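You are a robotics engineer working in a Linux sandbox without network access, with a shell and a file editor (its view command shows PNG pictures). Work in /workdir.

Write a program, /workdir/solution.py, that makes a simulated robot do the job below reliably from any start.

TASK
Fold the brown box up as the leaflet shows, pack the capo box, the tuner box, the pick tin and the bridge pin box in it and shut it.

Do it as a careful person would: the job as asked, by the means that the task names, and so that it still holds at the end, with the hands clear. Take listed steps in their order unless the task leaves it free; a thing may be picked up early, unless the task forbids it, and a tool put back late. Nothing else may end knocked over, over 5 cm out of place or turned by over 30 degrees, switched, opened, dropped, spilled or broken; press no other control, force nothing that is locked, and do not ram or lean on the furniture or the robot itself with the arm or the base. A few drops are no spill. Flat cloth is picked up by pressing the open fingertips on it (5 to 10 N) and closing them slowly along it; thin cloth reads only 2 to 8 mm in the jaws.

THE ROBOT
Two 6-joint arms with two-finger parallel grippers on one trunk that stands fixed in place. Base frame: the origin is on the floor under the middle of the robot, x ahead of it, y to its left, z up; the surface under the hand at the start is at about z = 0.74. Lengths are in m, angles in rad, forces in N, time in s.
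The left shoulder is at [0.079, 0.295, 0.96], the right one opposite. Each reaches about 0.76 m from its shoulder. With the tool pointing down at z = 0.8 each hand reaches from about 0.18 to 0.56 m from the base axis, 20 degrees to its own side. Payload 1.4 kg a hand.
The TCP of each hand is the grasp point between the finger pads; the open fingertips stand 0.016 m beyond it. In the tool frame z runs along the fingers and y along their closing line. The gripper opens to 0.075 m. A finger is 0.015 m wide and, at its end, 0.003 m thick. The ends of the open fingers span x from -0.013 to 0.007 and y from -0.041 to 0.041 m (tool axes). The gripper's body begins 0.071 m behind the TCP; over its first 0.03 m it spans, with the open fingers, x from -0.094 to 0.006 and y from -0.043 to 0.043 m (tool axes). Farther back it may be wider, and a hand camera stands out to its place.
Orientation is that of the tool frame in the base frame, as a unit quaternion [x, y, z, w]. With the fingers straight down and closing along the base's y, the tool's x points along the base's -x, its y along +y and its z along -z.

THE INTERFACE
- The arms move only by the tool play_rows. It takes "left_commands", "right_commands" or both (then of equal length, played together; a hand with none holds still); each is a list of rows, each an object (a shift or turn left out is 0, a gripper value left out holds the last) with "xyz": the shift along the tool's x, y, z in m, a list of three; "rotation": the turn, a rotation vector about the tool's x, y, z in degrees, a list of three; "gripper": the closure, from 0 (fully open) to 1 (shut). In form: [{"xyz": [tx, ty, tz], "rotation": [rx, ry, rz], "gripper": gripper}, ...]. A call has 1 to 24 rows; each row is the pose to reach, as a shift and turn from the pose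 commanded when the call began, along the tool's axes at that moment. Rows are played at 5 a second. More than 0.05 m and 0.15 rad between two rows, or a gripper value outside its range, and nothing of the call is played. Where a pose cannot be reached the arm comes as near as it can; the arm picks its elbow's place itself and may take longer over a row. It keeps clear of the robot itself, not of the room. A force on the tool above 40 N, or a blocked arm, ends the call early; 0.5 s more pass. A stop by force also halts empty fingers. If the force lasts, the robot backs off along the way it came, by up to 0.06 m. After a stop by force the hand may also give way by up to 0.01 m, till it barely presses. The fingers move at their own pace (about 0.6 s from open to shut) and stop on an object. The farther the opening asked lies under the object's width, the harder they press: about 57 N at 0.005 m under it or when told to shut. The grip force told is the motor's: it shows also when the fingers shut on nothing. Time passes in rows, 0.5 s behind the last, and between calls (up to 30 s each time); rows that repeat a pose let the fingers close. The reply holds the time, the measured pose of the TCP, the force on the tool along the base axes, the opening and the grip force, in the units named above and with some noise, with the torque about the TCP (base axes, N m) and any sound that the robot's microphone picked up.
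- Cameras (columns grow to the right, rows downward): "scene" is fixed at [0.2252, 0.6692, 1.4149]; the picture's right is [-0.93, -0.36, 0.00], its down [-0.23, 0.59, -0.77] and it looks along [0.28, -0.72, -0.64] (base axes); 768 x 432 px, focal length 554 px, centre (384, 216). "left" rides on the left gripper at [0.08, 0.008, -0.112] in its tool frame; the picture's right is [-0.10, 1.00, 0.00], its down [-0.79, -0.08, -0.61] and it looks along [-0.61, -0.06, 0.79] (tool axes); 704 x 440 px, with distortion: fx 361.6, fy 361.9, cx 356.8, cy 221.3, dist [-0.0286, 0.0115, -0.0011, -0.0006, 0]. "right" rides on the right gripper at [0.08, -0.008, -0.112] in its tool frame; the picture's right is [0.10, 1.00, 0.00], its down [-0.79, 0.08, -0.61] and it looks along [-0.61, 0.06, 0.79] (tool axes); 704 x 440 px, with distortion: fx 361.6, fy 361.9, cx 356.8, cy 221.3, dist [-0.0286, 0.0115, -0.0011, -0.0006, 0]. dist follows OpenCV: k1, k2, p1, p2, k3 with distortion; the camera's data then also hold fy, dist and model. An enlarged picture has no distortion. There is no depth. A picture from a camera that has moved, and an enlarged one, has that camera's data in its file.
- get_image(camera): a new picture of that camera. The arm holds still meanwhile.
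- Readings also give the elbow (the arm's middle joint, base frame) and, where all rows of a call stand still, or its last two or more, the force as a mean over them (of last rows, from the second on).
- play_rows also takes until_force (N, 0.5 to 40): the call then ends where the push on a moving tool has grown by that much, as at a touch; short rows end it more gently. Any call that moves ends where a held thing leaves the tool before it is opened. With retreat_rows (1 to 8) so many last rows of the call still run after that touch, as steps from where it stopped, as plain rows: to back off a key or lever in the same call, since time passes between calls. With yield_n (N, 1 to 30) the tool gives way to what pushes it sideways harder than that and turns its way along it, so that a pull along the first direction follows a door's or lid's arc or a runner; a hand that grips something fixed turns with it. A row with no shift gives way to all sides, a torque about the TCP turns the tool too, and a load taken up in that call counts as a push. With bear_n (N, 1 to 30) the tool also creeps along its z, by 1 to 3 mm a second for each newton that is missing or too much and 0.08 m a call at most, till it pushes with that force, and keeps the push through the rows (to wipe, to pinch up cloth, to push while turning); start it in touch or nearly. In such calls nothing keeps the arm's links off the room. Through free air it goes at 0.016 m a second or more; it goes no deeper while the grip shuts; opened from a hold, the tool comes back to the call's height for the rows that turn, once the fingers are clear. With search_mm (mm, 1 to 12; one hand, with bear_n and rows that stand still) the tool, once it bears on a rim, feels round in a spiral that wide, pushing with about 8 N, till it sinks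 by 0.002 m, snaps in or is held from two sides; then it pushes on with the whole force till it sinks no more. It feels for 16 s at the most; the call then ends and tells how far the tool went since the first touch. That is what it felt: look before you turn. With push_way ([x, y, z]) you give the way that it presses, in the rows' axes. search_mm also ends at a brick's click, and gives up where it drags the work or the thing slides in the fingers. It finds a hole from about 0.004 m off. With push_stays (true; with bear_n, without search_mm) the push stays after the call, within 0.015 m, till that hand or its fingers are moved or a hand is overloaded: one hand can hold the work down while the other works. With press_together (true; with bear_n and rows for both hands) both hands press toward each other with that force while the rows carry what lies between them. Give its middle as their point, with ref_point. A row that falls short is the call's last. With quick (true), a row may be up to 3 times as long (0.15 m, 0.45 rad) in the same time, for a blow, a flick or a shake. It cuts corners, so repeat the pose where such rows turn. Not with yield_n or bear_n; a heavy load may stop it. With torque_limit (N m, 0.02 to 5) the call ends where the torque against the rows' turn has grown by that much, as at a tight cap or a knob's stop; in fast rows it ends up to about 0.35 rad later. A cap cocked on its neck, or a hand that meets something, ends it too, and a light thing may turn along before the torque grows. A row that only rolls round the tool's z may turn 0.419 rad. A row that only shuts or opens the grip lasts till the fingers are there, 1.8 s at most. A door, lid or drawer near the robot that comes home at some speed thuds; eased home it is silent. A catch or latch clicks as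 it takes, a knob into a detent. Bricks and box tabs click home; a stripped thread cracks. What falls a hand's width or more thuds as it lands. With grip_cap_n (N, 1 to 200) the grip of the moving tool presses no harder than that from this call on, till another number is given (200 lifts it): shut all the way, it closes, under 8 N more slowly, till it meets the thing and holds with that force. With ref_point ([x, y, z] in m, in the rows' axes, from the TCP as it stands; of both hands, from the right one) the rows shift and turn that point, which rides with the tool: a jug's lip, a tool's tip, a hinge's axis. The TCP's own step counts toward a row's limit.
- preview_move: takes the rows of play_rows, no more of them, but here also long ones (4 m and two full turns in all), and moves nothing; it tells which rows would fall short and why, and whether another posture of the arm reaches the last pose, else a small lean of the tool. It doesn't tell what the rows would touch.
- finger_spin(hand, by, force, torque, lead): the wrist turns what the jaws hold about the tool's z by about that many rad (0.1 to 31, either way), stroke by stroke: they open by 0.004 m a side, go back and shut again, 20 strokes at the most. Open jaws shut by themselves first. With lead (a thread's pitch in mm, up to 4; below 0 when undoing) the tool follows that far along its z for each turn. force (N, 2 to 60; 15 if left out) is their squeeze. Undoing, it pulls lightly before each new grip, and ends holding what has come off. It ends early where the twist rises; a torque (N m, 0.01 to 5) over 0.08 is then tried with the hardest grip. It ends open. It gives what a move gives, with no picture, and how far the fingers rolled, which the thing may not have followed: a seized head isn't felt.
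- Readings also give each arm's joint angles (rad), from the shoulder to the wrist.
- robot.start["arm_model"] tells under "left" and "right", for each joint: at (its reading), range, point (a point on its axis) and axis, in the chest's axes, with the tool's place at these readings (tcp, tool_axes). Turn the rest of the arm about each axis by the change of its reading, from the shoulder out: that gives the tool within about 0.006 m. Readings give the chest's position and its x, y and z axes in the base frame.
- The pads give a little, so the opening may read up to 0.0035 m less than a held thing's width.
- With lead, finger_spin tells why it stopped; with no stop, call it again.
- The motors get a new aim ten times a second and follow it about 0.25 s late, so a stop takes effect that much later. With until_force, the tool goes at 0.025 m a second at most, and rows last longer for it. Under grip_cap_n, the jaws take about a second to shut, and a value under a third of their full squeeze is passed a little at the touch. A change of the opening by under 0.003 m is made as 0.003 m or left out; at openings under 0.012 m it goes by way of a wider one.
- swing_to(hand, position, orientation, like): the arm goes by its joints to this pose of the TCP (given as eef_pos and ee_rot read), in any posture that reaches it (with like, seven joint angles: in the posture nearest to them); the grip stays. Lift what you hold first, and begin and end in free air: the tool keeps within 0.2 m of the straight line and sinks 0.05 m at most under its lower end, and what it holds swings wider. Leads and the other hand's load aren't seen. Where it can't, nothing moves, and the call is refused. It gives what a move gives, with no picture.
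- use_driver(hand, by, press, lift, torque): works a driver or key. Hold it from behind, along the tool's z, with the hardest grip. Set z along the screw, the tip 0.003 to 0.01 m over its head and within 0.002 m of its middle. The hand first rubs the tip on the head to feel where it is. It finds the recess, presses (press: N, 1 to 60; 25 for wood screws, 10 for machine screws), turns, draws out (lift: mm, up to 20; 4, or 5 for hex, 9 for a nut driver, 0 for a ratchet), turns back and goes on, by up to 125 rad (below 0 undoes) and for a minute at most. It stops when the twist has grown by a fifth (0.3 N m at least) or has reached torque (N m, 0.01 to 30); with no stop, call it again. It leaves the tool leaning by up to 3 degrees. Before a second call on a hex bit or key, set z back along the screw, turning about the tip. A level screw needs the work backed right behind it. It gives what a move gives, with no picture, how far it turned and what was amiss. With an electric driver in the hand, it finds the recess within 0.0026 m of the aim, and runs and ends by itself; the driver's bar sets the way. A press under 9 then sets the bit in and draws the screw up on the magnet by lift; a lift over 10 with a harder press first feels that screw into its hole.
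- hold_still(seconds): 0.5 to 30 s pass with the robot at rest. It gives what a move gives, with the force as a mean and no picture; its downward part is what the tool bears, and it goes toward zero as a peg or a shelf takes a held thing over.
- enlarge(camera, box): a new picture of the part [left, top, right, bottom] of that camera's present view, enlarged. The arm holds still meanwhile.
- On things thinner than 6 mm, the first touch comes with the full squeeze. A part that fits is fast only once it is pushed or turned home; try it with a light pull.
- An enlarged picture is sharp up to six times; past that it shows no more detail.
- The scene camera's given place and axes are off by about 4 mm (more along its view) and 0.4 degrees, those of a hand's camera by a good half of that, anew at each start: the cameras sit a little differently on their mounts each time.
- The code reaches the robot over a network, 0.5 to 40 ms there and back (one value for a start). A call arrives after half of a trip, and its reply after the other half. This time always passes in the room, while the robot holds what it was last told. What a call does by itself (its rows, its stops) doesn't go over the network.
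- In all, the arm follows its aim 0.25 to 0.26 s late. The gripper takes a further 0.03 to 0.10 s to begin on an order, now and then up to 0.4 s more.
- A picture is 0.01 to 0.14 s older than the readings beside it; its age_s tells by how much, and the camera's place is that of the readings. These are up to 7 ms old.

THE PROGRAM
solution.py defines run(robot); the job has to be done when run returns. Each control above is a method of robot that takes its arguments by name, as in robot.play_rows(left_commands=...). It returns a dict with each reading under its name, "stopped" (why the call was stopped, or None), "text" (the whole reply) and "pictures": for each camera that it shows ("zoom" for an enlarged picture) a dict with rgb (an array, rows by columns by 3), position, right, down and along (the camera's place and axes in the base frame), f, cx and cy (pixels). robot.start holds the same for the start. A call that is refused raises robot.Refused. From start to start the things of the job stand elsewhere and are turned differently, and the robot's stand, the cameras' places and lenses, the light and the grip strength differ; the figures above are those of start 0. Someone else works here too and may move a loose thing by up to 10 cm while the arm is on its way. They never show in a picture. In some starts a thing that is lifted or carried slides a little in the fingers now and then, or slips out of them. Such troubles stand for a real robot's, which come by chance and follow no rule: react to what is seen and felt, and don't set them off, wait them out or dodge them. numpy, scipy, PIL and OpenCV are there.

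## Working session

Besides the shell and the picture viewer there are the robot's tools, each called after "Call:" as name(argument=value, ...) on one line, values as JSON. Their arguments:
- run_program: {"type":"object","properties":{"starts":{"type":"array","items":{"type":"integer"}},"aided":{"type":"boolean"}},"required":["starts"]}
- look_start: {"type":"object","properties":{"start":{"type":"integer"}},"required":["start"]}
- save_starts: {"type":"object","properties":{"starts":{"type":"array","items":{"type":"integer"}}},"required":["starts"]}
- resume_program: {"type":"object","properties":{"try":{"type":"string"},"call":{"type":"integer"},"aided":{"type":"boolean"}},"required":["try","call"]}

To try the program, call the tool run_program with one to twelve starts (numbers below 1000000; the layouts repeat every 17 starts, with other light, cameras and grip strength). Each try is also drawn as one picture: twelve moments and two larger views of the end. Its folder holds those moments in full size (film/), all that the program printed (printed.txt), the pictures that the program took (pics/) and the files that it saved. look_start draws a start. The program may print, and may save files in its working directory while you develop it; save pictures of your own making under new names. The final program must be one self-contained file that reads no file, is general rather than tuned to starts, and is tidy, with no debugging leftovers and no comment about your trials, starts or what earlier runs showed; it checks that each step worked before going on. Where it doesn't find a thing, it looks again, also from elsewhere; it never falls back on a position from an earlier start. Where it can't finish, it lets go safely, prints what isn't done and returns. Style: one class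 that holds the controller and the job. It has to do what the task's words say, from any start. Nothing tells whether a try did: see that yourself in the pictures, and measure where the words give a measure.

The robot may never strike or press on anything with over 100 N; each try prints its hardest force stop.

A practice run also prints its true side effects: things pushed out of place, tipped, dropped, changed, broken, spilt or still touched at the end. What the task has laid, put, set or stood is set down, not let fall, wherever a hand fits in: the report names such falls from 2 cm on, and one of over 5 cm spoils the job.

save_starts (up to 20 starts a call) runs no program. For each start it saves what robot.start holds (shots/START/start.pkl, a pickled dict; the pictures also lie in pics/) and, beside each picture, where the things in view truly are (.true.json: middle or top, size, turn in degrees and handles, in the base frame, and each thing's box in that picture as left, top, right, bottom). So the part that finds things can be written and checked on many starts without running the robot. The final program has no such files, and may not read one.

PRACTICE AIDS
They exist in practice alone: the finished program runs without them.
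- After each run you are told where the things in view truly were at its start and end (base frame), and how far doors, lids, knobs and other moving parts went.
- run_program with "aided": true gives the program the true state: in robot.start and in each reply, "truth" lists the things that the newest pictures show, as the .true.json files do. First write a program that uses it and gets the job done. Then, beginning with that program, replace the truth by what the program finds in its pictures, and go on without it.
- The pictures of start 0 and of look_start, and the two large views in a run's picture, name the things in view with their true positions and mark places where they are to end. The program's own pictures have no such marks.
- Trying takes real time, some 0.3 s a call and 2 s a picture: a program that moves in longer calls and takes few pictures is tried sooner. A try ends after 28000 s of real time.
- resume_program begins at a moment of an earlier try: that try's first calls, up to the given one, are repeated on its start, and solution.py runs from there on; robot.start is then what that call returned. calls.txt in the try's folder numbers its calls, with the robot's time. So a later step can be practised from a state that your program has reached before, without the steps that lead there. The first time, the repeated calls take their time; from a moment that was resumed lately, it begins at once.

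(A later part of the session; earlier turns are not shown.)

```bash
cd /workdir && cat fin/2poses.py && sed -n 1,400p fin/3class.py
```

```text
# -------------------------------------------------------------- the left hand's poses on the box (mm)
def on_floor(z, v=22):
    """A fingertip on the floor."""
    return at((0, v, z), lean(31, 10))


def on_edge(crease, tilt=0, out=0, up=0):
    """A pad on the edge of the flat side wall, which is tipped up about the crease at that v."""
    v, z = (130 - crease + out) * rot("z", tilt)[:2, 0]
    return at((-20, crease + v, z + up), lean(6 - tilt / 4, 3 + 0.4 * tilt), CORNER + (0, OPEN / 2000, 0))


def on_far_side(z):
    """A fingertip on the flat side wall."""
    return at((-20, 102, z), lean(33, 0, 90), CORNER)


def on_side(angle, force):
    """The outer finger under a side wall, folding it."""
    gap, folds = np.interp(angle, (30, 70, 109, 135), (24, 14, 14, 20)), {"side": angle}
    t = against("side", folds, (0, 118), lean(np.interp(angle, (15, 90, 140, 160), (52, 35, 30, 22)), 12), gap, 1)
    return to(moved(t, z=max(0, 6 - 1000 * carry(t, TIP + (0, gap / 2000, 0))[2])), force * inward("side", folds), gap)


def on_ear(name, angle, force=0, clear=0, up=0):
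    """The shut fingers on an ear of the upright side wall."""
    folds = {"side": 86, name: angle}
    u, leaning, spins = (105, (8, 19), (0, 50, 60)) if name == "bear" else (-105, (6, 10), (105, 75, 60))
    t = against(name, folds, (u, 112), lean(*leaning, np.interp(angle, (0, 90, 150), spins)), clear=clear)
    return to(moved(t, z=up), force * inward(name, folds), 0)


def beside_wall(angle, force=0, clear=0, up=0):
    """The shut fingers on the outside of the upright side wall."""
    t = against("side", {"side": angle}, (0, 112), lean(8, 15), clear=clear)
    return to(moved(t, z=up), force * inward("side", {"side": angle}), 0)


def side_grip(u=40, tilt=0):
    """Jaws across the upright side wall; tilt tips the box up about that wall's foot."""
    return folded("side", {"side": 89 - tilt}) @ at((u, 108.5, HALF), rot("x", -90) @ lean(0, 21))


def inner_grip(front=0, top=0, inner=0):
    return folded("inner", {"front": front, "top": top, "inner": inner}) @ at((-142, 46, HALF), rot("y", -90) @ lean(22, 0, 90))


def profile(front, top, inner, high, low):
    """Outer points (u, z): that high on the front wall, its top's two corners, that far along the inner wall."""
    folds = {"front": front, "top": top, "inner": inner}
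    spots = (("front", -69.1 - high), ("front", -114.1), ("top", -120.9), ("inner", -120.9 - low))
    return np.array([1000 * carry(folded(name, folds), (u / 1000, 0, 0))[::2] for name, u in spots])


def jaws(point, tilt, gap, push=SLACK):
    """Jaws across the front wall, the rear fingertip at a point (u, z)."""
    return to(at((point[0], 42, point[1]), rot("y", -tilt) @ lean(18, 0, 90), TIP + (0, gap / 2000, 0)), push, gap)


def raising(front, force=0, clear=0):
    """The shut fingers under the front wall."""
    points, (across, along) = profile(front, 2, 57, 36, 0), rot("z", 27).T[:2, :2]
    tip = points[0] + across * (((points[:3] - points[0]) @ across - (2.5, 3.5, 4)).min() - clear)
    return jaws(tip + max(0, 8 - tip[1]) * along / along[1], 27, 0, force * rot("y", -min(35, 90 - front))[:, 0])


def rolling(front, top, inner, tilt, loose, push=SLACK, clear=0):
    """One finger before the front wall and one on the inner wall."""
    points, total = profile(front, top, inner, 0, 30), front + top + inner
    across, wall, face = (rot("z", angle)[:2, 0] for angle in (tilt, 90 - front, 90 - total))
    tip = points[3] - face * (clear + 2.5 * max(0, np.sin(np.radians(total - tilt))))
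    return jaws(tip, tilt, max(0, (tip - points[0]) @ wall / (across @ wall) + loose), push)


def on_top(z, force=0, v=50):
    """The shut fingers over the top of the rolled front wall."""
    return to(at((-63, v, z), lean(22, 3)), (0.1 * force, -0.15 * force, -force), 0)


def front_grip():
    return at((-65.7, 55, 22), lean(30, -2, 90))


def lid_grip(name, folds, spot, side=42, off=0):
    """Jaws across the lid or one of its flaps, coming from the side."""
    return folded(name, folds) @ at((*spot, HALF + off), rot("y", 90) @ lean(side, 0, 90))


def under_lid(back, lid, force=0):
    """The lower finger under the lid's wing, raising the back wall."""
    folds, share = {"back": back, "lid": lid}, np.clip((back + lid - 15) / 70, 0, 1)
    axes = blend(pose(r=lean(52, 18)), pose(r=lean(42, 0, 90)), share)[:3, :3]
    return to(against("wing", folds, (165 + 23 * share, 100), axes, 32, 1), force * inward("wing", folds), 32)


def behind_lid(back, lid, gap, clear=0):
    """The upper finger behind the lid; the farther back that leans, the more the pose spares the arm's reach."""
    v, front = (np.interp(back, (22, 43, 63), values) for values in ((45, 24, 24), (30, 12, 0)))
    return against("lid", {"back": back, "lid": lid}, (178, v), lean(57, front, 15), gap, -1, clear)


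def straddling(back, lid):
    """Open jaws with one finger behind the back wall and the other on the lid."""
    folds, points = {"back": back, "lid": lid}, finger_points(OPEN, (-1,))
    poses = [against("back", folds, (105, 32), lean(57, 0, spin), OPEN, 1) for spin in range(0, 90, 2)]
    return poses[max(0, np.argmax([standoff("lid", folds, carry(t, points)) < 0 for t in poses]) - 1)]


def shoehorn(u, z):
    """The shut fingers as a wall for the tuck's edge to slide down on; it overhangs while the tuck still points at it."""
    side, front = (np.interp(u, (-86, -72, -56), angles) for angles in ((42, 36, 25), (-20, -10, 10)))
    return at((u, -22, z), lean(side, front, 90))


def on_lid(lid, clear=0):
    return against("lid", {"back": 90, "lid": lid}, (226, 0), lean(22, 20, 90), clear=clear)


class BoxPacker:
    def __init__(self, robot):
        self.robot, self.last = robot, robot.start
        self.command = {s: links(s, self.joints(s))[-1] for s in HAND}
        self.mount = {s: inv(self.command[s]) @ camera_pose(self.last["pictures"][HAND[s]]) for s in HAND}
        self.errors = {s: np.zeros(15) for s in HAND}  # of the joints (6), the camera's mount (6) and the shoulder's place (3)
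        self.goal, self.push = dict(self.command), {s: np.zeros(6) for s in HAND}
        self.gap = {s: self.opening(s) for s in HAND}
        self.box, self.folds, self.seen, self.worked = lying(0.4, 0, 0), dict.fromkeys(CREASES, 0.0), np.zeros(len(CREASES)), ()
        self.clicks, self.lifted = 0, {}  # lifted: where a hand can set down what it carries
        self.stages = ["tray_steps", "lid_steps", "packing_steps", "shutting_steps"]
        self.views, self.things, self.table_edge = [], {}, 0
        self.tries, self.runs = [], []  # the steps that were begun, and those that ran through

    # ------------------------------------------------------------------------------------- the arms
    def joints(self, s):
        return np.delete(np.array(self.last[HAND[s] + "_joint angles"]), 2)

    def opening(self, s):
        return 1000 * self.last[HAND[s] + "_finger_gap"]

    def lag(self, s):
        return joints_for(s, self.command[s])[0] - self.joints(s)

    def posture(self, s):
        """The joint angles with their flex and play."""
        return self.joints(s) + FLEX * torques(s, self.joints(s))[0] - PLAY * np.tanh(self.lag(s) / 0.003)

    def tool(self, s):
        """Where the tool truly is."""
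        return corrected(s, self.posture(s), self.errors[s])

    def motors(self, s, t):
        """The joint readings at which the tool truly has this pose, and their margin."""
        q, margin = joints_for(s, pose(-self.errors[s][12:]) @ t)
        return q - self.errors[s][:6] - FLEX * torques(s, q)[0], margin

    def placed(self, s, t):
        return self.box @ mirrored(s, t)

    def local(self, s, t):
        return mirrored(s, inv(self.box) @ t)

    def here(self, s):
        return self.local(s, self.goal[s])

    def miss(self, s):
        """How far (mm, box frame) the fingertips lie off their goal."""
        return 1000 * (carry(self.local(s, self.tool(s)), TIP) - carry(self.here(s), TIP))

    def call(self, control, **arguments):
        try:
            reply = getattr(self.robot, control)(**arguments)
        except self.robot.Refused as refusal:
            raise RuntimeError(refusal)
        self.last = {**self.last, **reply}
        self.clicks += reply["text"].partition("heard")[2].count("click")
        return reply

    def rows(self, s, commands):
        steps = [between(self.command[s], t) for t in commands]
        return [{"xyz": step[:3].tolist(), "rotation": np.degrees(step[3:]).tolist()} for step in steps]

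    def play(self, rows, gaps):
        """Plays poses and openings. Card may slide out of the jaws; any other stop is trouble."""
        while any(rows.values()):
            rows, gaps = self.in_short_rows(rows, gaps)
            commands = {s: self.rows(s, rows[s][:24]) for s in rows}
            for s in gaps:
                for row, gap in zip(commands[s], gaps[s]):
                    row["gripper"] = float(np.clip(1 - gap / OPEN, 0, 1))
            reply, played = self.call("play_rows", **{HAND[s] + "_commands": commands[s] for s in rows}), 24
            self.command.update({s: rows[s][:24][-1] for s in rows})
            if reply["stopped"] or "short by" in reply["text"]:
                self.command = {s: links(s, self.joints(s))[-1] for s in HAND}
                if self.lifted or "left the tool" not in (reply["stopped"] or ""):
                    raise RuntimeError(reply["stopped"] or "a pose was out of reach")
                played, count = int(reply["stopped"].split()[3]) - 1, len(next(iter(rows.values())))
                rows = {s: rows.get(s) or [self.aim(s, self.goal[s], self.push[s])] * count for s in HAND}
                gaps = {s: gaps.get(s) or [self.gap[s]] * count for s in HAND}
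            rows, gaps = ({s: values[played:] for s, values in table.items()} for table in (rows, gaps))

    def in_short_rows(self, rows, gaps):
        """Halves the steps that are too long for one row."""
        k = 0
        while k < len(next(iter(rows.values()))):
            before = {s: rows[s][k - 1] if k else self.command[s] for s in rows}
            if max(max(np.linalg.norm(between(before[s], rows[s][k]).reshape(2, 3), axis=1) / (0.048, 0.147)) for s in rows) < 1:
                k += 1
                continue
            for s in rows:
                rows[s].insert(k, blend(before[s], rows[s][k], 0.5))
            for values in gaps.values():
                values.insert(k, values[max(k - 1, 0)])
        return rows, gaps

    def aim(self, s, t, push, lead=0):
        """The command that brings the soft arm to a pose and makes it push there; lead gets moving joints over their friction."""
        q = self.motors(s, t)[0]
        weight, load = torques(s, q, push)
        if push.any():
            load *= STRAIN / max(STRAIN, np.linalg.norm(between(links(s, q)[-1], links(s, q + load / GAIN)[-1])[:3]))
        return within(s, q + load / GAIN + SAG[0] + SAG[1] * weight + lead * (0.9 * (STICK[0] + STICK[1] * abs(weight)) + PLAY))

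    def move(self, s, mine, others=(), step=15, swing=0.09, rest=0):
        """Leads this hand and the other through way points (box frame), by at most step (mm) and swing (rad) a row."""
        paths = {hand: list(path) for hand, path in ((s, mine), (-s, others)) if len(path)}
        legs, states = max(map(len, paths.values())), {}
        for hand, path in paths.items():
            states[hand] = [(self.goal[hand], self.push[hand], self.gap[hand])]
            for point in path + [to()] * (legs - len(path)):
                goal, push, gap = point if isinstance(point, tuple) else to(point)
                if push is not None:
                    push = (np.r_[push, 0, 0, 0][:6] * (1, hand, 1, hand, 1, hand)).reshape(2, 3) @ self.box[:3, :3].T
                new = (None if goal is None else self.placed(hand, goal), None if push is None else push.ravel(), gap)
                states[hand].append(tuple(old if value is None else value for old, value in zip(states[hand][-1], new)))
        counts = np.ones(legs)
        for hand, path in states.items():
            for k, (a, b) in enumerate(zip(path, path[1:])):
                shift, angle = np.linalg.norm(between(a[0], b[0]).reshape(2, 3), axis=1)
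                elbows = [max(0.55, self.motors(hand, state[0])[0][2]) for state in (a, b)]  # a stretched arm must go slowly
                counts[k] = max(counts[k], 1000 * shift / step, angle / swing, np.linalg.norm(a[1] - b[1]) / 2, abs(a[2] - b[2]) / 25,
                                np.ptp(elbows) / np.interp(min(elbows), (0.6, 1.2), (0.05, 0.25)))
        rows, gaps = {}, {}
        for hand, path in states.items():
            rows[hand], openings, before, lead = [], [], self.joints(hand), np.zeros(6)
            for a, b, count in zip(path, path[1:], np.ceil(counts - 1e-6)):
                for share in np.arange(1, count + 1) / count:
                    goal, push = blend(a[0], b[0], share), a[1] + share * (b[1] - a[1])
                    q = self.motors(hand, goal)[0]
                    moving = abs(q - before) > 0.0015
                    lead, before = np.where(moving, np.sign(q - before), lead / 2), np.where(moving, q, before)
                    rows[hand].append(self.aim(hand, goal, push, lead))
                    openings.append(a[2] + share * (b[2] - a[2]))
            rows[hand] += [self.aim(hand, goal, push, 0.6 * lead)] * rest
            if any(state[2] != self.gap[hand] for state in path):
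                gaps[hand] = openings + openings[-1:] * rest
            self.goal[hand], self.push[hand], self.gap[hand] = path[-1]
        self.play(rows, gaps)

    def way(self, s, t, count=0):
        """Poses (box frame) by which a hand gets to another one, turning all its joints evenly."""
        start, end = (joints_for(s, goal)[0] for goal in (self.goal[s], self.placed(s, t)))
        return [self.local(s, links(s, q)[-1]) for q in np.linspace(start, end, 1 + (count or 1 + int(max(abs(end - start)) / 0.4)))[1:]]

    def travel(self, s, mine, others=None):
        """Goes through free air to a way point for this hand and one for the other."""
        points = {hand: point if isinstance(point, tuple) else to(point) for hand, point in ((s, mine), (-s, others)) if point is not None}
        self.move(s, *([to(t, SLACK, gap) for t in self.way(hand, goal, 4 * (len(points) - 1))] for hand, (goal, _, gap) in points.items()),
                  step=35, swing=0.14, rest=1)

    def reaches(self, s, path):
        """Whether the robot would lead a hand through these poses, with a little room to spare toward its body."""
        commands = [self.aim(s, moved(self.placed(s, t), u=-10, z=-10), np.zeros(6)) for t in self.way(s, path[0]) + path[1:]]
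        return "short by" not in self.call("preview_move", **{HAND[s] + "_commands": self.rows(s, commands)})["text"]

    def swing(self, s, t):
        """Sends an arm by its joints to a pose (box frame), whatever it was told before."""
< truncated 7 characters > command = self.aim(s, self.placed(s, t), np.zeros(6))
        self.call("swing_to", hand=HAND[s], position=command[:3, 3].tolist(), orientation=Rotation.from_matrix(command[:3, :3]).as_quat().tolist(),
                  like=np.insert(joints_for(s, command)[0], 2, 0).tolist())
        self.command[s], self.goal[s], self.push[s] = command, self.placed(s, t), np.zeros(6)

    def settle(self, *hands):
        """Coaxes free hands to within a millimetre of their goals."""
        for _ in range(5):
            rows = {}
            for s in hands:
                if np.linalg.norm(carry(self.tool(s), TIP) - carry(self.goal[s], TIP)) > 0.001:
                    off, weight = self.motors(s, self.goal[s])[0] - self.motors(s, self.tool(s))[0], torques(s, self.joints(s))[0]
                    edge = np.sign(off) * (SAG[0] + SAG[1] * weight) + 0.85 * (STICK[0] + STICK[1] * abs(weight))
                    lead = np.sign(off) * np.maximum(edge, np.sign(off) * self.lag(s))
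                    rows[s] = [within(s, self.joints(s) + np.where(abs(off) > 0.001, off + lead, self.lag(s)))]
            self.play(rows, {})

    def grip(self, s, what=None, thickness=0, force=200):
        """Shuts the jaws with at most that force, and makes sure that they hold something that thick (mm)."""
        self.call("play_rows", grip_cap_n=force, **{HAND[s] + "_commands": [{"gripper": 1.0}] * 2})
        self.gap[s] = 0
        if what:
            self.holds(s, what, thickness)

    def holds(self, s, what, thickness):
        if not max(1, thickness - 4.5) < self.opening(s) < thickness + 4:
            raise RuntimeError(f"the {what} is not in the {HAND[s]} hand")

    def let_go(self):
        """Slackens both hands; each then sets down what it carries, opens, and draws back, or else sideways, out of the work."""
        lifted, self.lifted = self.lifted, {}
        for s in HAND:
            self.goal[s], self.push[s], self.gap[s] = self.tool(s), np.zeros(6), self.opening(s)
        with suppress(RuntimeError):
            self.move(1, [to(), to()], [to(), to()])
        stuck = sorted(HAND, key=lambda hand: (hand in lifted, -self.goal[hand][2, 3]))
        for s in stuck * 2:
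            if s not in stuck:
                continue
            with suppress(RuntimeError):
                if s in lifted and self.opening(s) > 1:
                    place = lifted.pop(s)
                    self.move(s, [moved(place, z=1000 * max(0, (self.here(s) - place)[2, 3])), place], rest=1)
            self.goal[s] = self.tool(s)
            back = drawn_back(self.here(s), 55)
            if carry(self.placed(s, back), hand_points(self.gap[s] + 24))[:, 0].min() < BODY:
                back = moved(self.here(s), v=90, z=5) if self.here(s)[1, 3] < 0.09 else moved(self.here(s), z=55)
            with suppress(RuntimeError):
                self.move(s, [to(gap=min(OPEN, self.gap[s] + 24)), to(), to(), back, moved(back, v=20, z=40)])
                self.travel(s, self.lookout(s))
                stuck.remove(s)
        for s in HAND:
            with suppress(RuntimeError):
                self.swing(s, self.lookout(s))

    # ---------------------------------------------------------------------------------- the cameras
    def view(self, s):
        """A new picture of a hand's camera (0: the scene's), with the arms blanked out."""
        name = HAND.get(s, "scene")
        picture = self.call("get_image", camera=name)["pictures"][name]
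        view = view_of(picture, self.tool(s) @ nudged(self.mount[s], self.errors[s][6:12]) if s else camera_pose(picture))
        for hand in HAND:
            tool = self.tool(hand)
            for (a, b), radius in zip(*shell(hand, joints_for(hand, tool)[0], self.opening(hand))):
                for point in np.linspace(a, b, 12):
                    depth = carry(inv(view["pose"]), point)[2]
                    if depth > 1.5 * radius + 0.01:
                        spot = np.clip(pixels(view, point), -4000, 4000).astype(int).tolist()
                        cv2.circle(view["free"], spot, int(view["focal"][0] * radius / depth) + 3, 0, -1)
            for finger in (1, -1):
                points = carry(tool, finger_points(self.opening(hand), (finger,)))
                if carry(inv(view["pose"]), points)[:, 2].min() > 0.02:
                    fill(view["free"], hull(pixels(view, points)), 0)
        for kind in ("card", "bare", "other"):
            view[kind] *= view["free"]
        return view

    def calibrate(self):
        """Learns each arm's joint errors and camera mount from views of the flat blank and from touches on it."""
        self.box, parked = lying(0, 0, 0), at((220, 430, 220), lean(10, 10, 20))
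        for s in HAND:
            self.swing(s, parked)
        self.travel(1, *[to(viewing((420, 20, 15), lean(18, 10, 60), 420), gap=0)] * 2)
        x, y, yaw, _ = max((find_blank(self.view(s)) for s in HAND), key=lambda match: match[3])
        self.travel(-1, parked)
        flat, spread = panel_frames(np.eye(4), {}), np.repeat([0.05, 0.002, 0.005, 0.006], [6, 3, 3, 3])
        blank, sights, touches, numbers = np.array([x, y, yaw]), [], [], np.zeros(33)

        def meaning(numbers):
            return lying(*blank + numbers[:3] * (0.05, 0.05, 5)), dict(zip(HAND, numbers[3:].reshape(2, -1) * spread))

        def errors(numbers):
            box, arms = meaning(numbers)
            return np.concatenate([weight @ between(box @ seen, corrected(s, q, arms[s]) @ nudged(self.mount[s], arms[s][6:12]))
                                   for s, q, seen, weight in sights]
                                  + [[(carry(corrected(s, q, arms[s]), finger_points(0))[:, 2].min() - TOUCH) / 0.0006 for s, q in touches], numbers])
        for s in HAND:
            todo = list(CALIBRATION)
            for u, v, *leaning in todo:
                self.travel(s, to(viewing((420 + u, 500 * s * y + v, 0), lean(*leaning), 300), gap=0))
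                view = self.view(s)
                guess = inv(lying(*find_blank(view)[:3])) @ view["pose"]
                scale = np.repeat([0.03, 0.08], 3)
                step, sureness, (found, sought) = fitted(lambda n: ([{**view, "pose": nudged(guess, n)}], flat), np.zeros(6), scale, (24, 16, 8, 4, 2))
                if found.sum() > max(60, 0.7 * sought.sum()):
                    doubt = np.linalg.inv(sureness) * np.outer(scale, scale) + np.diag(np.repeat([0.0006, 0.002], 3) ** 2)
                    sights.append((s, self.posture(s), nudged(guess, step), np.linalg.inv(np.linalg.cholesky(doubt))))
                    numbers = least_squares(errors, numbers, loss="soft_l1", f_scale=2).x
                    self.errors = meaning(numbers)[1]
                elif len(todo) < 14:
                    todo.append((u, v, *leaning))
            self.travel(s, parked)
        good = np.linalg.norm(errors(numbers)[:-33].reshape(-1, 6), axis=1) < 7
        if any(sum(ok for ok, sight in zip(good, sights) if sight[0] == s) < 6 for s in HAND):
            raise RuntimeError("the views of the blank do not agree")
        self.box = meaning(numbers)[0]
        for axes in (lean(45, 12), lean(20, 5, 90)):
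            spot = at((400 - 1000 * self.box[0, 3], 76, 0), axes)
            self.travel(1, *[to(moved(spot, z=50), gap=0)] * 2)
            self.move(1, *[[moved(spot, z=15), to(spot, (0, 0, -3))]] * 2, step=10, rest=2)
            touches += [(s, self.posture(s)) for s in HAND]
            self.move(1, *[[to(moved(spot, z=15), SLACK), moved(spot, z=50)]] * 2, step=20)
        self.box, self.errors = meaning(least_squares(errors, numbers, loss="soft_l1", f_scale=2).x)
        # The views hardly tell how far ahead it all lies; on that the motors' readings are taken at their word.
        ahead = np.mean([links(s, self.joints(s))[-1][0, 3] - self.tool(s)[0, 3] for s in HAND]) - 0.002
        for s in HAND:
            self.errors[s][12] += ahead
            self.goal[s] = self.tool(s)
        self.box[0, 3] += ahead
        self.table_edge = self.box[0, 3] - 0.165

    def lookout(self, s, side=22, far=380):
        """A pose from which a hand sees the whole box."""
        middle = 1000 * carry(self.box, (0.03, 0, 0)) * (1, s, 0)
        return self.local(s, lying(0, 0, 0) @ mirrored(s, viewing((np.clip(middle[0], 370, 480), middle[1] + 20, 15), lean(side, 10, 60), far)))

    def look(self):
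        """Finds the box and the angles of its creases anew, starting from what they should be and from what they were."""
        for side, far in ((22, 380), (10, 420), (32, 420)):
            self.travel(1, *(to(self.lookout(s, side, far), gap=0) for s in HAND))
            views = [self.view(s) for s in HAND]
            belief = np.r_[place_of(self.box), [self.folds[crease] for crease in CREASES]]
            lost = far > 380
            loose = np.array([int(name in self.worked or lost and (not self.clicks or name in "back lid wing tuck")) for name, _ in CREASES])

            former = np.where(loose, self.seen, belief[3:])

            def frames(numbers):
                return panel_frames(lying(*numbers[:3]), dict(zip(CREASES, numbers[3:])))

            def score(numbers):
                return covered(views, frames(numbers)) - 0.5 * min(abs(numbers - belief)[3:].sum(), 70 + abs(numbers[3:] - former).sum())
            places = belief[:3] + np.mgrid[-3:4, -3:4, -3:4].reshape(3, -1).T * (0.04, 0.04, 20) if lost else [belief[:3]]
            rough = max(places, key=lambda place: score(np.r_[place, belief[3:]]))
            rough = searched(lambda place: score(np.r_[place, belief[3:]]), rough, (0.015, 0.015, 5), [[]] * 3)
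            rough = max((searched(score, np.r_[rough, folds], np.r_[0.005, 0.005, 2, 6 * loose], [[]] * 3 + [[0, 20, 45, 70, 90] * k for k in loose])
                         for folds in (belief[3:], former)), key=score)
            numbers, _, (found, sought) = fitted(
                lambda n: ([{**view, "pose": nudged(view["pose"], step)} for view, step in zip(views, n[-12:].reshape(2, 6))], frames(n)),
                np.r_[rough, np.zeros(12)], np.r_[0.005, 0.005, 2, 2 + 3 * loose, np.tile(np.repeat([0.001, 0.003], 3), 2)], (6, 4, 3, 2))
            if found.sum() > max(80, 0.7 * sought.sum()):
                box = lying(*numbers[:3])
                if max(abs(numbers[:3] - belief[:3]) / (0.015, 0.015, 8)) > 1:  # the box was shoved, so things may have missed it
                    self.things = {}
                self.things.update({name: (box @ inv(self.box) @ place, size) for name, (place, size) in self.things.items() if self.packed(name)})
                self.box, self.seen, self.views = box, numbers[3:-12], views
                self.folds = dict(zip(CREASES, self.seen))
                return
        raise RuntimeError("the box is not to be seen")

    def expect(self, s=0, **folds):
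        """Notes the angles at which creases should now stand."""
        self.folds.update({(name, s if (name, s) in CREASES else 0): angle for name, angle in folds.items()})

    def fold(self, name, s=0):
        return self.folds[name, s]

    def lid_folds(self, **others):
        return {"back": self.fold("back"), "lid": self.fold("lid"), **others}

    # -------------------------------------------------------------------------------------- folding
    def under_body(self):
        """How far (mm) the flat blank's front end reaches in under the robot's body."""
        return 1000 * (BODY - carry(self.box, [(-0.165, v, 0) for v in (-0.08, 0.08)])[:, 0].min())

    def slide_blank(self, mm):
        """Drags the flat blank away from the robot, under a fingertip of each hand; it follows them about half the way."""
        spot = moved(on_floor(4, 60), u=350 - 1000 * self.box[0, 3])
        self.travel(1, *[to(moved(spot, z=60), gap=0)] * 2)
        self.move(1, *[[moved(spot, z=10), to(spot, (0, 0, -4))]] * 2, rest=1)
        self.box = moved(self.box, u=2 * mm)
        self.move(1, *[[to(spot, (3, 0, -4))]] * 2, step=10, rest=2)
        self.move(1, *[[to(moved(spot, z=6), SLACK), moved(spot, z=50)]] * 2)
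        self.box = moved(self.box, u=-mm)

    def lift_edge(self, s, crease, pin, gap, lift):
        """Creases the card: the other hand pins it down beyond the crease, and this one lifts its edge with a pad."""
        def tipping(tilt):
            return to(on_edge(crease, tilt), rot("x", tilt) @ (0, -np.interp(tilt, (0, 15), (4.5, 9)), np.interp(tilt, (0, 20), (0, lift))))
        self.travel(s, to(on_edge(crease, 0, 8, 70), gap=OPEN), to(pin(70), gap=gap))
        self.move(s, [on_edge(crease, 0, 7, 15)], [pin(15)], rest=1)
        self.settle(1, -1)
        self.move(s, [on_edge(crease, 0, 4), to(push=(0, 0, -4))], [pin(3), to(push=(0, 0, -22))], step=6)
        self.move(s, [to(on_edge(crease), (0, -4.5, -4))], step=2, rest=1)
        self.move(s, [tipping(tilt) for tilt in (0.5, 2, 5, *range(9, 46, 4), 39, 33, 27, 21)])
        self.move(s, [to(on_edge(crease, 19), SLACK), on_edge(crease, 19, 25)])

    def fold_side(self, s):
        """Folds a side wall well past upright, so that it springs back to upright; works where along it the arms reach best."""
        middle = self.box
        self.box = middle @ pose((np.clip(0.39 - middle[0, 3], -0.04, 0.045), 0, 0))
        try:
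            self.turn_side(s)
        finally:
            self.box = middle

    def turn_side(self, s):
        """To get under the wall, the blank is tipped up about its far side; where that is creased already, the wall itself is lifted."""
        def under(v, z):
            return at((0, v, z), lean(52, 12), TIP + (0, 0.013, 0))
        hold, start, far = [on_floor(4), to(push=(0, 0, -20))], self.fold("side", s), self.fold("side", -s)
        if max(start, far) < 8:
            self.lift_edge(s, -86.5, on_far_side, OPEN, 1.8)
            self.expect(-s, side=18)
            self.move(s, [to(under(150, 50), gap=24), under(140, 12), under(116, 10)], swing=0.14)
            self.move(-s, [to(push=SLACK), to(), on_far_side(53), to(on_floor(56), gap=0), *hold])
        else:
            if start < (20 if self.again() else 8):
                self.lift_edge(s, 86.5, on_floor, 0, 4)
                self.move(s, [on_edge(86.5, 19, 25, 40)], [to(push=SLACK), on_floor(50)])
            self.travel(s, to(under(150, 80), gap=24), to(on_floor(80), gap=0))
            low = 4.5 + min(15, max(0, start - 15) / 4)
            self.move(s, [under(137, 16), under(137, low + 2)], [on_floor(13), *hold], step=20)
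            self.move(s, [under(137, low)])
            self.settle(s)
            self.move(s, [to(under(v, low), (0, 0, -1)) for v in (134, 121)], step=5, rest=1)
            self.move(s, [to(under(116, low + 8), (0, -2, 0))], step=5)
        angles = (*np.arange(max(34, start), 95, 8), 98, 109, 120, 131, 142, 150, 157)
        self.move(s, [on_side(angle, np.interp(angle, (90, 130, 142, 157), (5, 7, 11, 23))) for angle in angles], rest=2)
        for force in (27, 30):
```

```bash
cd /workdir && sed -n 401,700p fin/3class.py
```

```text
            if carry(self.tool(s), TIP)[2] > TABLE + 0.0145:
                self.move(s, [on_side(157, force)], rest=2)
        self.move(s, [on_side(angle, max(0, angle - 90) / 10) for angle in (130, 115, 100, 88)] + [moved(on_side(85, 0)[0], v=15, z=30)])
        self.move(s, [moved(self.here(s), z=30)], [to(push=SLACK), on_floor(75, 40)], step=25)
        self.expect(s, side=88, **{ear: -30 for ear in ("fear", "bear") if self.fold(ear, s) < 30})

    def fold_ears(self, s):
        """Turns both ears of a side wall in, well past square, and stands the wall up again."""
        ears = [name for name in ("fear", "bear") if self.fold(name, s) < 68]
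        starts = {name: min(self.fold(name, s), 40) - 18 for name in ears}
        self.travel(s, on_ear(ears[0], starts[ears[0]], 0, 10, 55) if ears else beside_wall(70, 0, 10, 55), to(on_floor(80), gap=0))
        self.move(-s, [on_floor(13), on_floor(4), to(push=(0, 0, -12))], step=25)
        for name, start in starts.items():
            self.move(s, [on_ear(name, start, 0, 10, 45), on_ear(name, start, 0, 8)], step=30, swing=0.14)
            self.move(s, [on_ear(name, angle, np.interp(angle, (-30, 20, 60, 160), (0.5, 1.5, 1.2, 1.3)))
                          for angle in np.linspace(start + 20, 160, 10)], swing=0.14, rest=1)
            self.move(s, [on_ear(name, angle) for angle in (120, 95, 70)] + [on_ear(name, 65, up=45)], step=30, swing=0.14)
            self.expect(s, **{name: 85})
        self.move(s, [beside_wall(70, 0, 10, 40), beside_wall(70, 0, 8), beside_wall(92, 3)], step=25, swing=0.14, rest=1)
        self.move(s, [beside_wall(80, 0, 5), beside_wall(80, 0, 5, 55)], [to(), to(push=SLACK), on_floor(75, 40)], step=25)
        self.expect(s, side=87)

    def take_side(self, s, other=None, u=40):
        """Takes the box by a side wall, while the other hand goes to a way point."""
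        self.travel(s, to(drawn_back(side_grip(u), 65), gap=30 if self.clicks else 40), other)
        self.move(s, [side_grip(u)], step=25)
        self.grip(s, "side wall", 2.8)

    def arch(self, s):
        """Lifts the box by a side wall, so that the other hand gets at the flat front end; creases the back wall against the table."""
        def arched(pitch, back=0):
            """The floor with its front raised and the back wall folded, drawn nearer, while the tuck's end rests on the table."""
            hinge, nearer = np.array([69, 0, HALF]) / 1000, 2 * pitch + (1000 * self.box[0, 3] - ahead) * min(1, pitch / 32)
            return moved(pose(hinge, rot("y", pitch)) @ pose(-hinge), u=-nearer, z=207 * np.sin(np.radians(pitch - back)))
        for ahead in (382, 392, 402, 412):
            waiting = moved(drawn_back(arched(32) @ inner_grip(), 10), v=75)
            if self.reaches(-s, [waiting, *(arched(*angles) @ inner_grip() for angles in ((32, 0), (41, 32), (48, 48)))]):
                break
        self.take_side(s, to(waiting, gap=68))
        self.box[0, 3] = max(self.box[0, 3], ROLLING)
        self.lifted = {s: self.here(s)}
        self.move(s, [arched(pitch) @ side_grip(tilt=sag) for pitch, sag in ((10, 10), (20, 17), (32, 22))], step=20, rest=1)
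        self.holds(s, "side wall", 2.8)
        self.move(-s, [drawn_back(arched(32) @ inner_grip(), mm) for mm in (10, 0)], step=30, swing=0.14)
        self.grip(-s, "inner wall", 2.8)
        arch = [arched(34, 14), arched(41, 32), arched(48, 48)]
        self.move(-s, [to(t @ inner_grip(), (1, 0, 1.5)) for t in arch], [to(t @ side_grip(), (-1, 0, -4)) for t in arch], step=12, rest=1)
        lower = [(arched(pitch, pitch), top, inner) for pitch, top, inner in ((38, 11, 13), (25, 12, 35), (12, 13, 57), (0, 13, 72))]
        self.move(-s, [to(t @ inner_grip(0, top, inner), (0, 0, -2, 0, 0.3)) for t, top, inner in lower],
                  [to(t @ side_grip(), SLACK) for t, _, _ in lower], step=12)
        self.lifted = {}

    def crease_ends(self, s):
        """This hand holds a side wall; the other takes the inner wall by its faces, and creases it and the front wall."""
        front, top, inner = (self.fold(name) for name in ("front", "top", "inner"))
        if front + top + inner < 35:
            self.arch(s)
            self.expect(back=13)
        else:
            standing = inner_grip(front, top, max(inner, 65 - front - top))
            self.take_side(s, to(drawn_back(standing, 50), gap=44))
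            self.move(-s, [standing], step=20)
            self.grip(-s, "inner wall", 2.8)
        self.move(-s, [to(inner_grip(0, 12, inner), (0, 0, -8, 0, 0.2)) for inner in (80, 92, 108)], [to(push=(0, 0, -12))], rest=1)
        self.move(-s, [to(inner_grip(0, 6, 72), (0, 0, -2, 0, 0.05))]
                  + [to(inner_grip(front, 3, 61 - front / 7), 4.5 * inward("front", {"front": front})) for front in (5, 15, 30, 45, 58, 70)], rest=1)
        end = inner_grip(33, 2, 58)
        self.move(-s, [to(end, SLACK), to(gap=40), to(), drawn_back(end, 50)])
        self.move(s, [to(push=SLACK), to(gap=40), to(), drawn_back(side_grip(), 65)], [moved(self.here(-s), v=30, z=30)], step=20)
        self.expect(front=25, inner=59)

    def roll_front(self, s):
        """Raises the front wall and rolls the inner wall down over the ears; a wall that is curled already is taken from above."""
        start, curled = max(27, self.fold("front") + 5), self.fold("top") + self.fold("inner") > 88
        below = (jaws((-50, 60), 27, 70) if curled else raising(start, 0, 8))[0]
        ahead = max(0, ROLLING + 0.007 * self.again() - self.box[0, 3])
        self.take_side(-s, to(moved(below, u=1000 * ahead - 10, z=80), gap=0))
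        self.box[0, 3] += ahead
        self.move(-s, [side_grip()])
        self.grip(s)
        if curled:
            self.move(s, [to(gap=70), moved(below, u=-5, z=25), below], [to(push=(0, -1, -12))], step=20)
            self.move(s, [jaws((-10, 65), 27, 70, (2, 0, 0))], step=10, rest=1)
            self.move(s, [jaws((-37, 57), 27, 38, (2, 0, 0))], step=10, rest=3)
        else:
            self.move(s, [moved(below, u=-10, z=12), below], step=20)
            steps = [(front, 1 + front / 17) for front in np.linspace(start + 2, 88, 5)]
            self.move(s, [raising(front, force) for front, force in steps], [to(push=(-force / 2, -1, -12)) for _, force in steps], rest=1)
            self.move(s, [raising(75, 1), raising(50), raising(40), rolling(45, 1, 57, 25, 12, clear=12)], [to(push=(0, -1, -12))], step=20)
        for step in ((52, 1, 60, 25, 12, (1, 0, 0)), (70, 2, 72, 25, 12, (2, 0, -1)), (86, 4, 88, 22, 6, (1.5, 0, -3)),
                     (89, 8, 108, 20, 1, (1, 0, -4)), (90, 12, 125, 18, 0, (2, 0, -4)), (90, 25, 135, 12, -1, (3, 0, -4, 0, 0.05)),
                     (90, 60, 118, 4, -2, (3, 0, -3, 0, 0.08))):
            if step[0] > 88 or not curled:
                self.move(s, [rolling(*step)], rest=1)
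        self.grip(s, "front wall", 10)
        self.move(-s, [to(push=SLACK), to(gap=40), to(), drawn_back(side_grip(), 65)], [to(push=(0, 0, -5))], step=20)
        self.press_tabs(s)

    def latch(self, s):
        """Takes the rolled front wall between the jaws again, to press its tabs home."""
        self.travel(s, jaws((-25, 80), 0, 65), on_top(90, v=90))
        self.move(s, [jaws((-25, 18), 0, 65), jaws((-52, 16), -3, 24)], rest=1)
        self.press_tabs(s)

    def press_tabs(self, s):
        """The other hand presses on the wall's top, while this one squeezes the inner wall's foot over the slots."""
        self.box = self.box @ pose((np.clip(carry(self.local(s, self.tool(s)), TIP)[0] + 0.0657, -0.006, 0.006), 0, 0))
        self.move(-s, [on_top(80), on_top(60)], [jaws((-59.5, 15), -3, 12.5)], step=25, swing=0.14)
        self.settle(-s)
        self.move(-s, [on_top(52, 4), on_top(49, 26)], rest=1)
        for force in (10, 20, 35, 60):
            self.grip(s, force=force)
            self.move(-s, [to()], rest=2)
            if not self.clicks:
                self.move(s, [to(gap=15.5)], rest=3)
            if self.clicks:
                break
        self.move(s, [jaws((-45, 18), 0, 30), jaws((-25, 22), 0, 60)], [on_top(49, 8)], rest=1)
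        self.move(s, [moved(jaws((-25, 80), 0, 60)[0], v=30)], [on_top(50), on_top(90, v=80)], step=20)
        self.expect(**dict(front=89, top=82, inner=97) if self.clicks else dict(front=54, top=40, inner=75))

    def take_front(self, s, other=None):
        """Holds the box down by its front wall, while the other hand goes to a way point."""
        self.travel(s, to(moved(front_grip(), z=60), gap=40), other)
        self.move(s, [front_grip()], step=20)
        self.grip(s, "front wall", 9.6, force=12)
        self.move(s, [to(push=(0, 0, -8))])

    def leave_front(self, s, others=()):
        self.move(s, [to(push=SLACK), to(gap=40), to(), to(), moved(front_grip(), z=60)], others, step=20)

    def station(self):
        """A free place nearby that suits the steps to come, with the front crease still on the table; and how much better it is."""
        now, (low, high) = place_of(self.box), np.array(STATIONS[self.clicks > 0])
        points = np.vstack([carry(frame, points + 0.008 * ways)[::3] for frame, (points, ways) in zip(panel_frames(np.eye(4), self.folds), RIMS)])
        points = points[(points[:, 2] < 0.022) & (points[:, 0] > -0.075)]

        def merit(place):
            overhang = self.table_edge + (0.08 if self.clicks else 0.13) - place[0]
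            return -((np.maximum(low - place, 0) * (2000, 300, 3) + np.maximum(place - high, 0) * (700, 300, 3)).sum()
                     + abs(place - now) @ (30, 30, 0.2) + 5000 * max(0, overhang)
                     + 3 * cluttered(self.views, carry(lying(*place), points)).sum())
        best = searched(merit, now, (0.015, 0.015, 4), ([], [], [0]))
        return lying(*best), merit(best) - merit(now)

    def shift(self, s):
        """Carries the box by a side wall, just off the table, to its station."""
        goal = self.station()[0]
        self.take_side(s, u=0)
        self.move(s, [moved(side_grip(0), z=8)])
        self.box = goal
        self.move(s, [moved(side_grip(0), z=8), side_grip(0)], step=12, swing=0.06, rest=1)
        self.move(s, [to(gap=30), to(), drawn_back(side_grip(0), 65)], step=20)

    def raise_lid(self, s):
        """Raises the back wall by the lid's wing, then creases the lid."""
        def clamp(back, lid, push, off=0):
            return to(lid_grip("lid", {"back": back, "lid": lid}, (188, 66), off=off), push)
        back, lid = self.fold("back"), max(0, self.fold("lid"))
        outside = moved(under_lid(back, lid)[0], v=40)
        self.take_front(-s, to(moved(outside, z=60), gap=32))
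        self.move(s, [outside], step=25)
        self.move(s, [under_lid(back, lid)], step=12, rest=1)
        self.move(s, [under_lid(angle, lid, 1.5) for angle in np.linspace(back + 7, 88 - lid, 6)], swing=0.14, rest=1)
        self.move(s, [clamp(86 - lid, lid, None, 13), clamp(88 - lid, lid, (-1.5, 0, 0))])
        self.grip(s, "lid", 2.8)
        self.move(s, [clamp(89, 6, (-2.5, 0, 0))], rest=1)
        self.move(s, [clamp(*folds, (-1, 0, -1, 0, -0.1)) for folds in ((80, 25), (65, 50), (52, 72), (45, 94))], rest=1)
        self.move(s, [clamp(44, 48, SLACK), to(gap=40), to(), moved(clamp(44, 48, SLACK)[0], v=80)])
        self.leave_front(-s)
        self.expect(back=43, lid=47)

    def fold_wing(self, s):
        """The other hand clamps the lid; this one turns the wing in by its faces, then sweeps and pinches it flat."""
        def wing(angle, v=104, off=0):
            return lid_grip("wing", {**upright, "wing": angle}, (188, v), 42 if off else 60, off)

        def fork(v, depth, gap, force=0):
            return to(wing(0, v, depth - gap / 2), (0, -force, 0), gap)
        spots, side, most = (((188, 140), (188, 66)), 42, 118) if self.fold("wing", -s) < 30 else (((252, 88), (221, 57)), 38, 113)
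        start, upright = self.fold("wing", s), self.lid_folds(lid=max(self.fold("lid"), 90 - self.fold("back")))
        clamp = lid_grip("lid", upright, spots[1], side)
        ready, near = (pose(lid_grip("lid", self.lid_folds(), spot, side)[:3, 3], clamp[:3, :3]) for spot in spots)
        self.travel(s, to(wing(min(start, 50), 145), gap=40), to(ready, gap=30))
        self.move(-s, [near], step=20)
        self.settle(-s)
        self.grip(-s, "lid", 2.8)
        self.move(-s, [clamp])
        if start < 45:
            self.move(s, [wing(start)], step=25)
            self.grip(s, "wing", 2.8)
            self.move(s, [wing(angle) for angle in np.linspace(start, most, 6)[1:]], swing=0.14, rest=1)
            self.move(s, [wing(95), wing(68), to(gap=24), wing(68, 138)], step=20, swing=0.14)
        self.move(s, [wing(35, 145), fork(128, 20, 32), to(), fork(108, 20, 32)], step=20, swing=0.14)
        self.settle(s)
        for *where, force in ((87, 20, 32, 4), (74, 20, 29, 8), (60, 20, 23, 9), (52, 18, 20, 6), (52, 13.1, 14.5, 1)):
            self.move(s, [fork(*where, force)], [to(push=(0, -force, 0))], step=12, rest=1)
        self.move(s, [to(wing(0, 56, 21), SLACK, 60), to(), wing(0, 125, 21)], [to(push=SLACK)], rest=1)
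        self.move(-s, [near, to(gap=30), to(), ready])
        self.expect(s, wing=92)

    def fold_tuck(self, s):
        """Turns the tuck in by its faces, with the lid leaned back and under a light pull."""
        def tuck(back, lid, angle):
            return lid_grip("tuck", {"back": back, "lid": lid, "tuck": angle}, (256, 48), 62)
        back, lid, start = self.fold("back"), self.fold("lid"), self.fold("tuck")
        self.take_front(-s, to(drawn_back(tuck(back, lid, start), 45), gap=40))
        self.move(s, [tuck(back, lid, start)], step=25)
        self.grip(s, "tuck", 2.8)
        steps = ((0, 0, 20, 0), (1, 10, 50, 1.5), (2, 18, 80, 2.5), (2, 24, 112, 3))
        steps = [(tuck(back - b, lid - l, angle), pull) for b, l, angle, pull in steps if angle > start]
        self.move(s, [to(t, (0.3 * pull, 0, pull, 0, -0.2)) for t, pull in steps], [to(push=(-pull, 0, -8)) for _, pull in steps], swing=0.14, rest=1)
        end = tuck(back, lid - 2, 60)
        self.move(s, [to(tuck(back - 1, lid - 12, 85), (0, 0, 1.5)), to(end, SLACK), to(gap=24), drawn_back(end, 45)],
                  [to(push=(-1, 0, -8)), to(push=(0, 0, -8))], step=20, swing=0.14)
        self.leave_front(-s, [moved(self.here(s), v=30)])
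        self.expect(tuck=50)

    def square_front(self, s):
        """Presses the rolled front wall's top down square, now that no hand needs to hold it any more."""
        self.travel(s, on_top(90, v=8))
        self.move(s, [on_top(60, v=8)], step=25)
        self.settle(s)
        self.move(s, [on_top(52, 4, 8), on_top(49, 26, 8), to(push=(9, -4, -30))], rest=2)
        self.move(s, [on_top(50, v=8), on_top(90, v=8)])

    def shut(self, s):
        """This hand brings back wall and lid over; the other stops the box, guides the tuck in and presses the lid down."""
        back, lid = self.fold("back"), self.fold("lid")
        stop, first = against("front", {"front": 90}, (-104, -28), lean(22, 35, 90)), behind_lid(back, lid, 24, 8)
        self.travel(s, to(moved(first, u=-5, v=100, z=10), gap=24), to(moved(stop, u=-20, z=60), gap=0))
        self.move(s, [first], [moved(stop, u=-8), stop], step=20)
        self.settle(-s)
        back = min(back, 43)  # the wings clear the ears only if the back wall rises before the lid comes over
        self.move(s, [to(behind_lid(back + rise, lid, gap), gap=gap) for rise, lid, gap in ((5, 45, 42), (12, 50, 57), (20, 55, OPEN))], rest=1)
        for back, lid, force, down in [(angle, 48, 2, 1) for angle in (45, 60, 75) if angle > back + 23] + [(90, 44, 5, 1), (90, 66, 5, 2.5)]:
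            self.move(s, [to(straddling(back, lid), (-force, 0, -down))], [to(push=(force, 0, 0))], rest=1)
        self.move(s, [to(push=(-1.5, 0, -2.5))], [to(push=SLACK), moved(stop, u=-27, z=15), shoehorn(-104, 66)], swing=0.14)
        self.settle(-s)
        self.guide_tuck(s)
        self.move(-s, [on_lid(74, 8), on_lid(82), to(on_lid(89), (0, 0, -1))], [to(), to(push=SLACK), moved(self.here(s), z=20)], rest=2)
        if self.miss(-s)[2] > 1:
            self.move(-s, [to(push=(0, 0, -4))], rest=2)
        self.move(-s, [to(push=SLACK), on_lid(90, 50)], [moved(self.here(s), v=30, z=50)])
        self.expect(back=89, lid=91, tuck=88)

    def press_lid(self, s):
        """Presses a lid home that still stands ajar."""
        self.travel(s, on_lid(76, 30))
        self.move(s, [on_lid(78), to(on_lid(90), (0, 0, -8))], rest=2)
        self.move(s, [to(push=SLACK), on_lid(90, 50)])
        self.expect(back=89, lid=91)

    def guide_tuck(self, s):
        """This hand lowers the lid while the other keeps the tuck turned in; each pushes harder by what it falls short."""
        steps = [(-86, 67, 1.5, 66, 3), (-72, 66, 3, 66, 4), (-62, 64, 4, 66, 5), (-55, 62, 4, 69, 6), (-55, 57, 4, 75, 7)] + [(-56, 53, 4, 81, 7)] * 5
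        extra = np.zeros((2, 3))
        for u, z, force, lid, down in steps:
            guiding, lowering = extra + ((force, 0, 0), (-force, 0, -down))
            self.move(-s, [to(shoehorn(u, z), guiding)], [to(straddling(90, lid), lowering)], swing=0.14, rest=1)
            extra = np.clip(extra - np.array([self.miss(-s), self.miss(s)]) * (0.2, 0, 0.2), -8, 8)
            if lid - self.miss(s)[2] > 79:
                break
        self.move(-s, [to(moved(self.here(-s), u=-12, z=5), SLACK), moved(self.here(-s), u=-35, z=15), moved(self.here(-s), u=-35, z=50)],
                  [to(push=(-1.5, 0, -4.5))], step=20)

    # -------------------------------------------------------------------------------------- packing
    def survey(self, s, x, y, side):
        """A picture of the table round a spot, from the hand's own side."""
        bearing, reach = np.degrees(np.arctan2(s * y - 0.3, x - 0.06)), np.hypot(x - 0.06, s * y - 0.3)
        axes = rot("z", bearing) @ lean(side, np.interp(reach, (0.25, 0.4, 0.65), (-10, 8, 35)), 90)
        self.travel(s, to(self.local(s, lying(0, 0, 0) @ mirrored(s, viewing((1000 * x, 1000 * s * y, 0), axes, 380))), gap=OPEN), self.lookout(-s, 36))
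        return self.view(s)

    def find(self, name):
        """Searches for a thing, first where it was last seen; gives the hand that is over it."""
        def hints():
            if name in self.things:
                yield self.things[name][0][:2, 3]
            for view in (*self.views, None):
                misfit, place, _ = find_thing(view or self.view(0), name)
                if misfit < 6:
                    yield place[:2, 3]
            yield from ((x, s * y) for x, y in ((0.4, 0.2), (0.4, 0.33), (0.58, 0.22), (0.25, 0.08)) for s in HAND)
        for spot in hints():
            for side in (-12, 6):
                s = 1 if carry(inv(self.box), (*spot, TABLE))[1] > 0 else -1
                view = self.survey(s, *spot, side)
                misfit, place, size = find_thing(view, name, self.again())
                if misfit < (3.5 if self.again() and side > 0 else 1.8) and np.linalg.norm(place[:2, 3] - spot) < 0.06:
                    self.things[name] = place, size
                    self.views.append(view)
                    return s
                if misfit > 12:
                    break
                spot = place[:2, 3]
        raise RuntimeError(f"the {name} is not to be found")

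    def slots(self, s, name):
        """The freest places in the box for a thing, and what speaks against each."""
```

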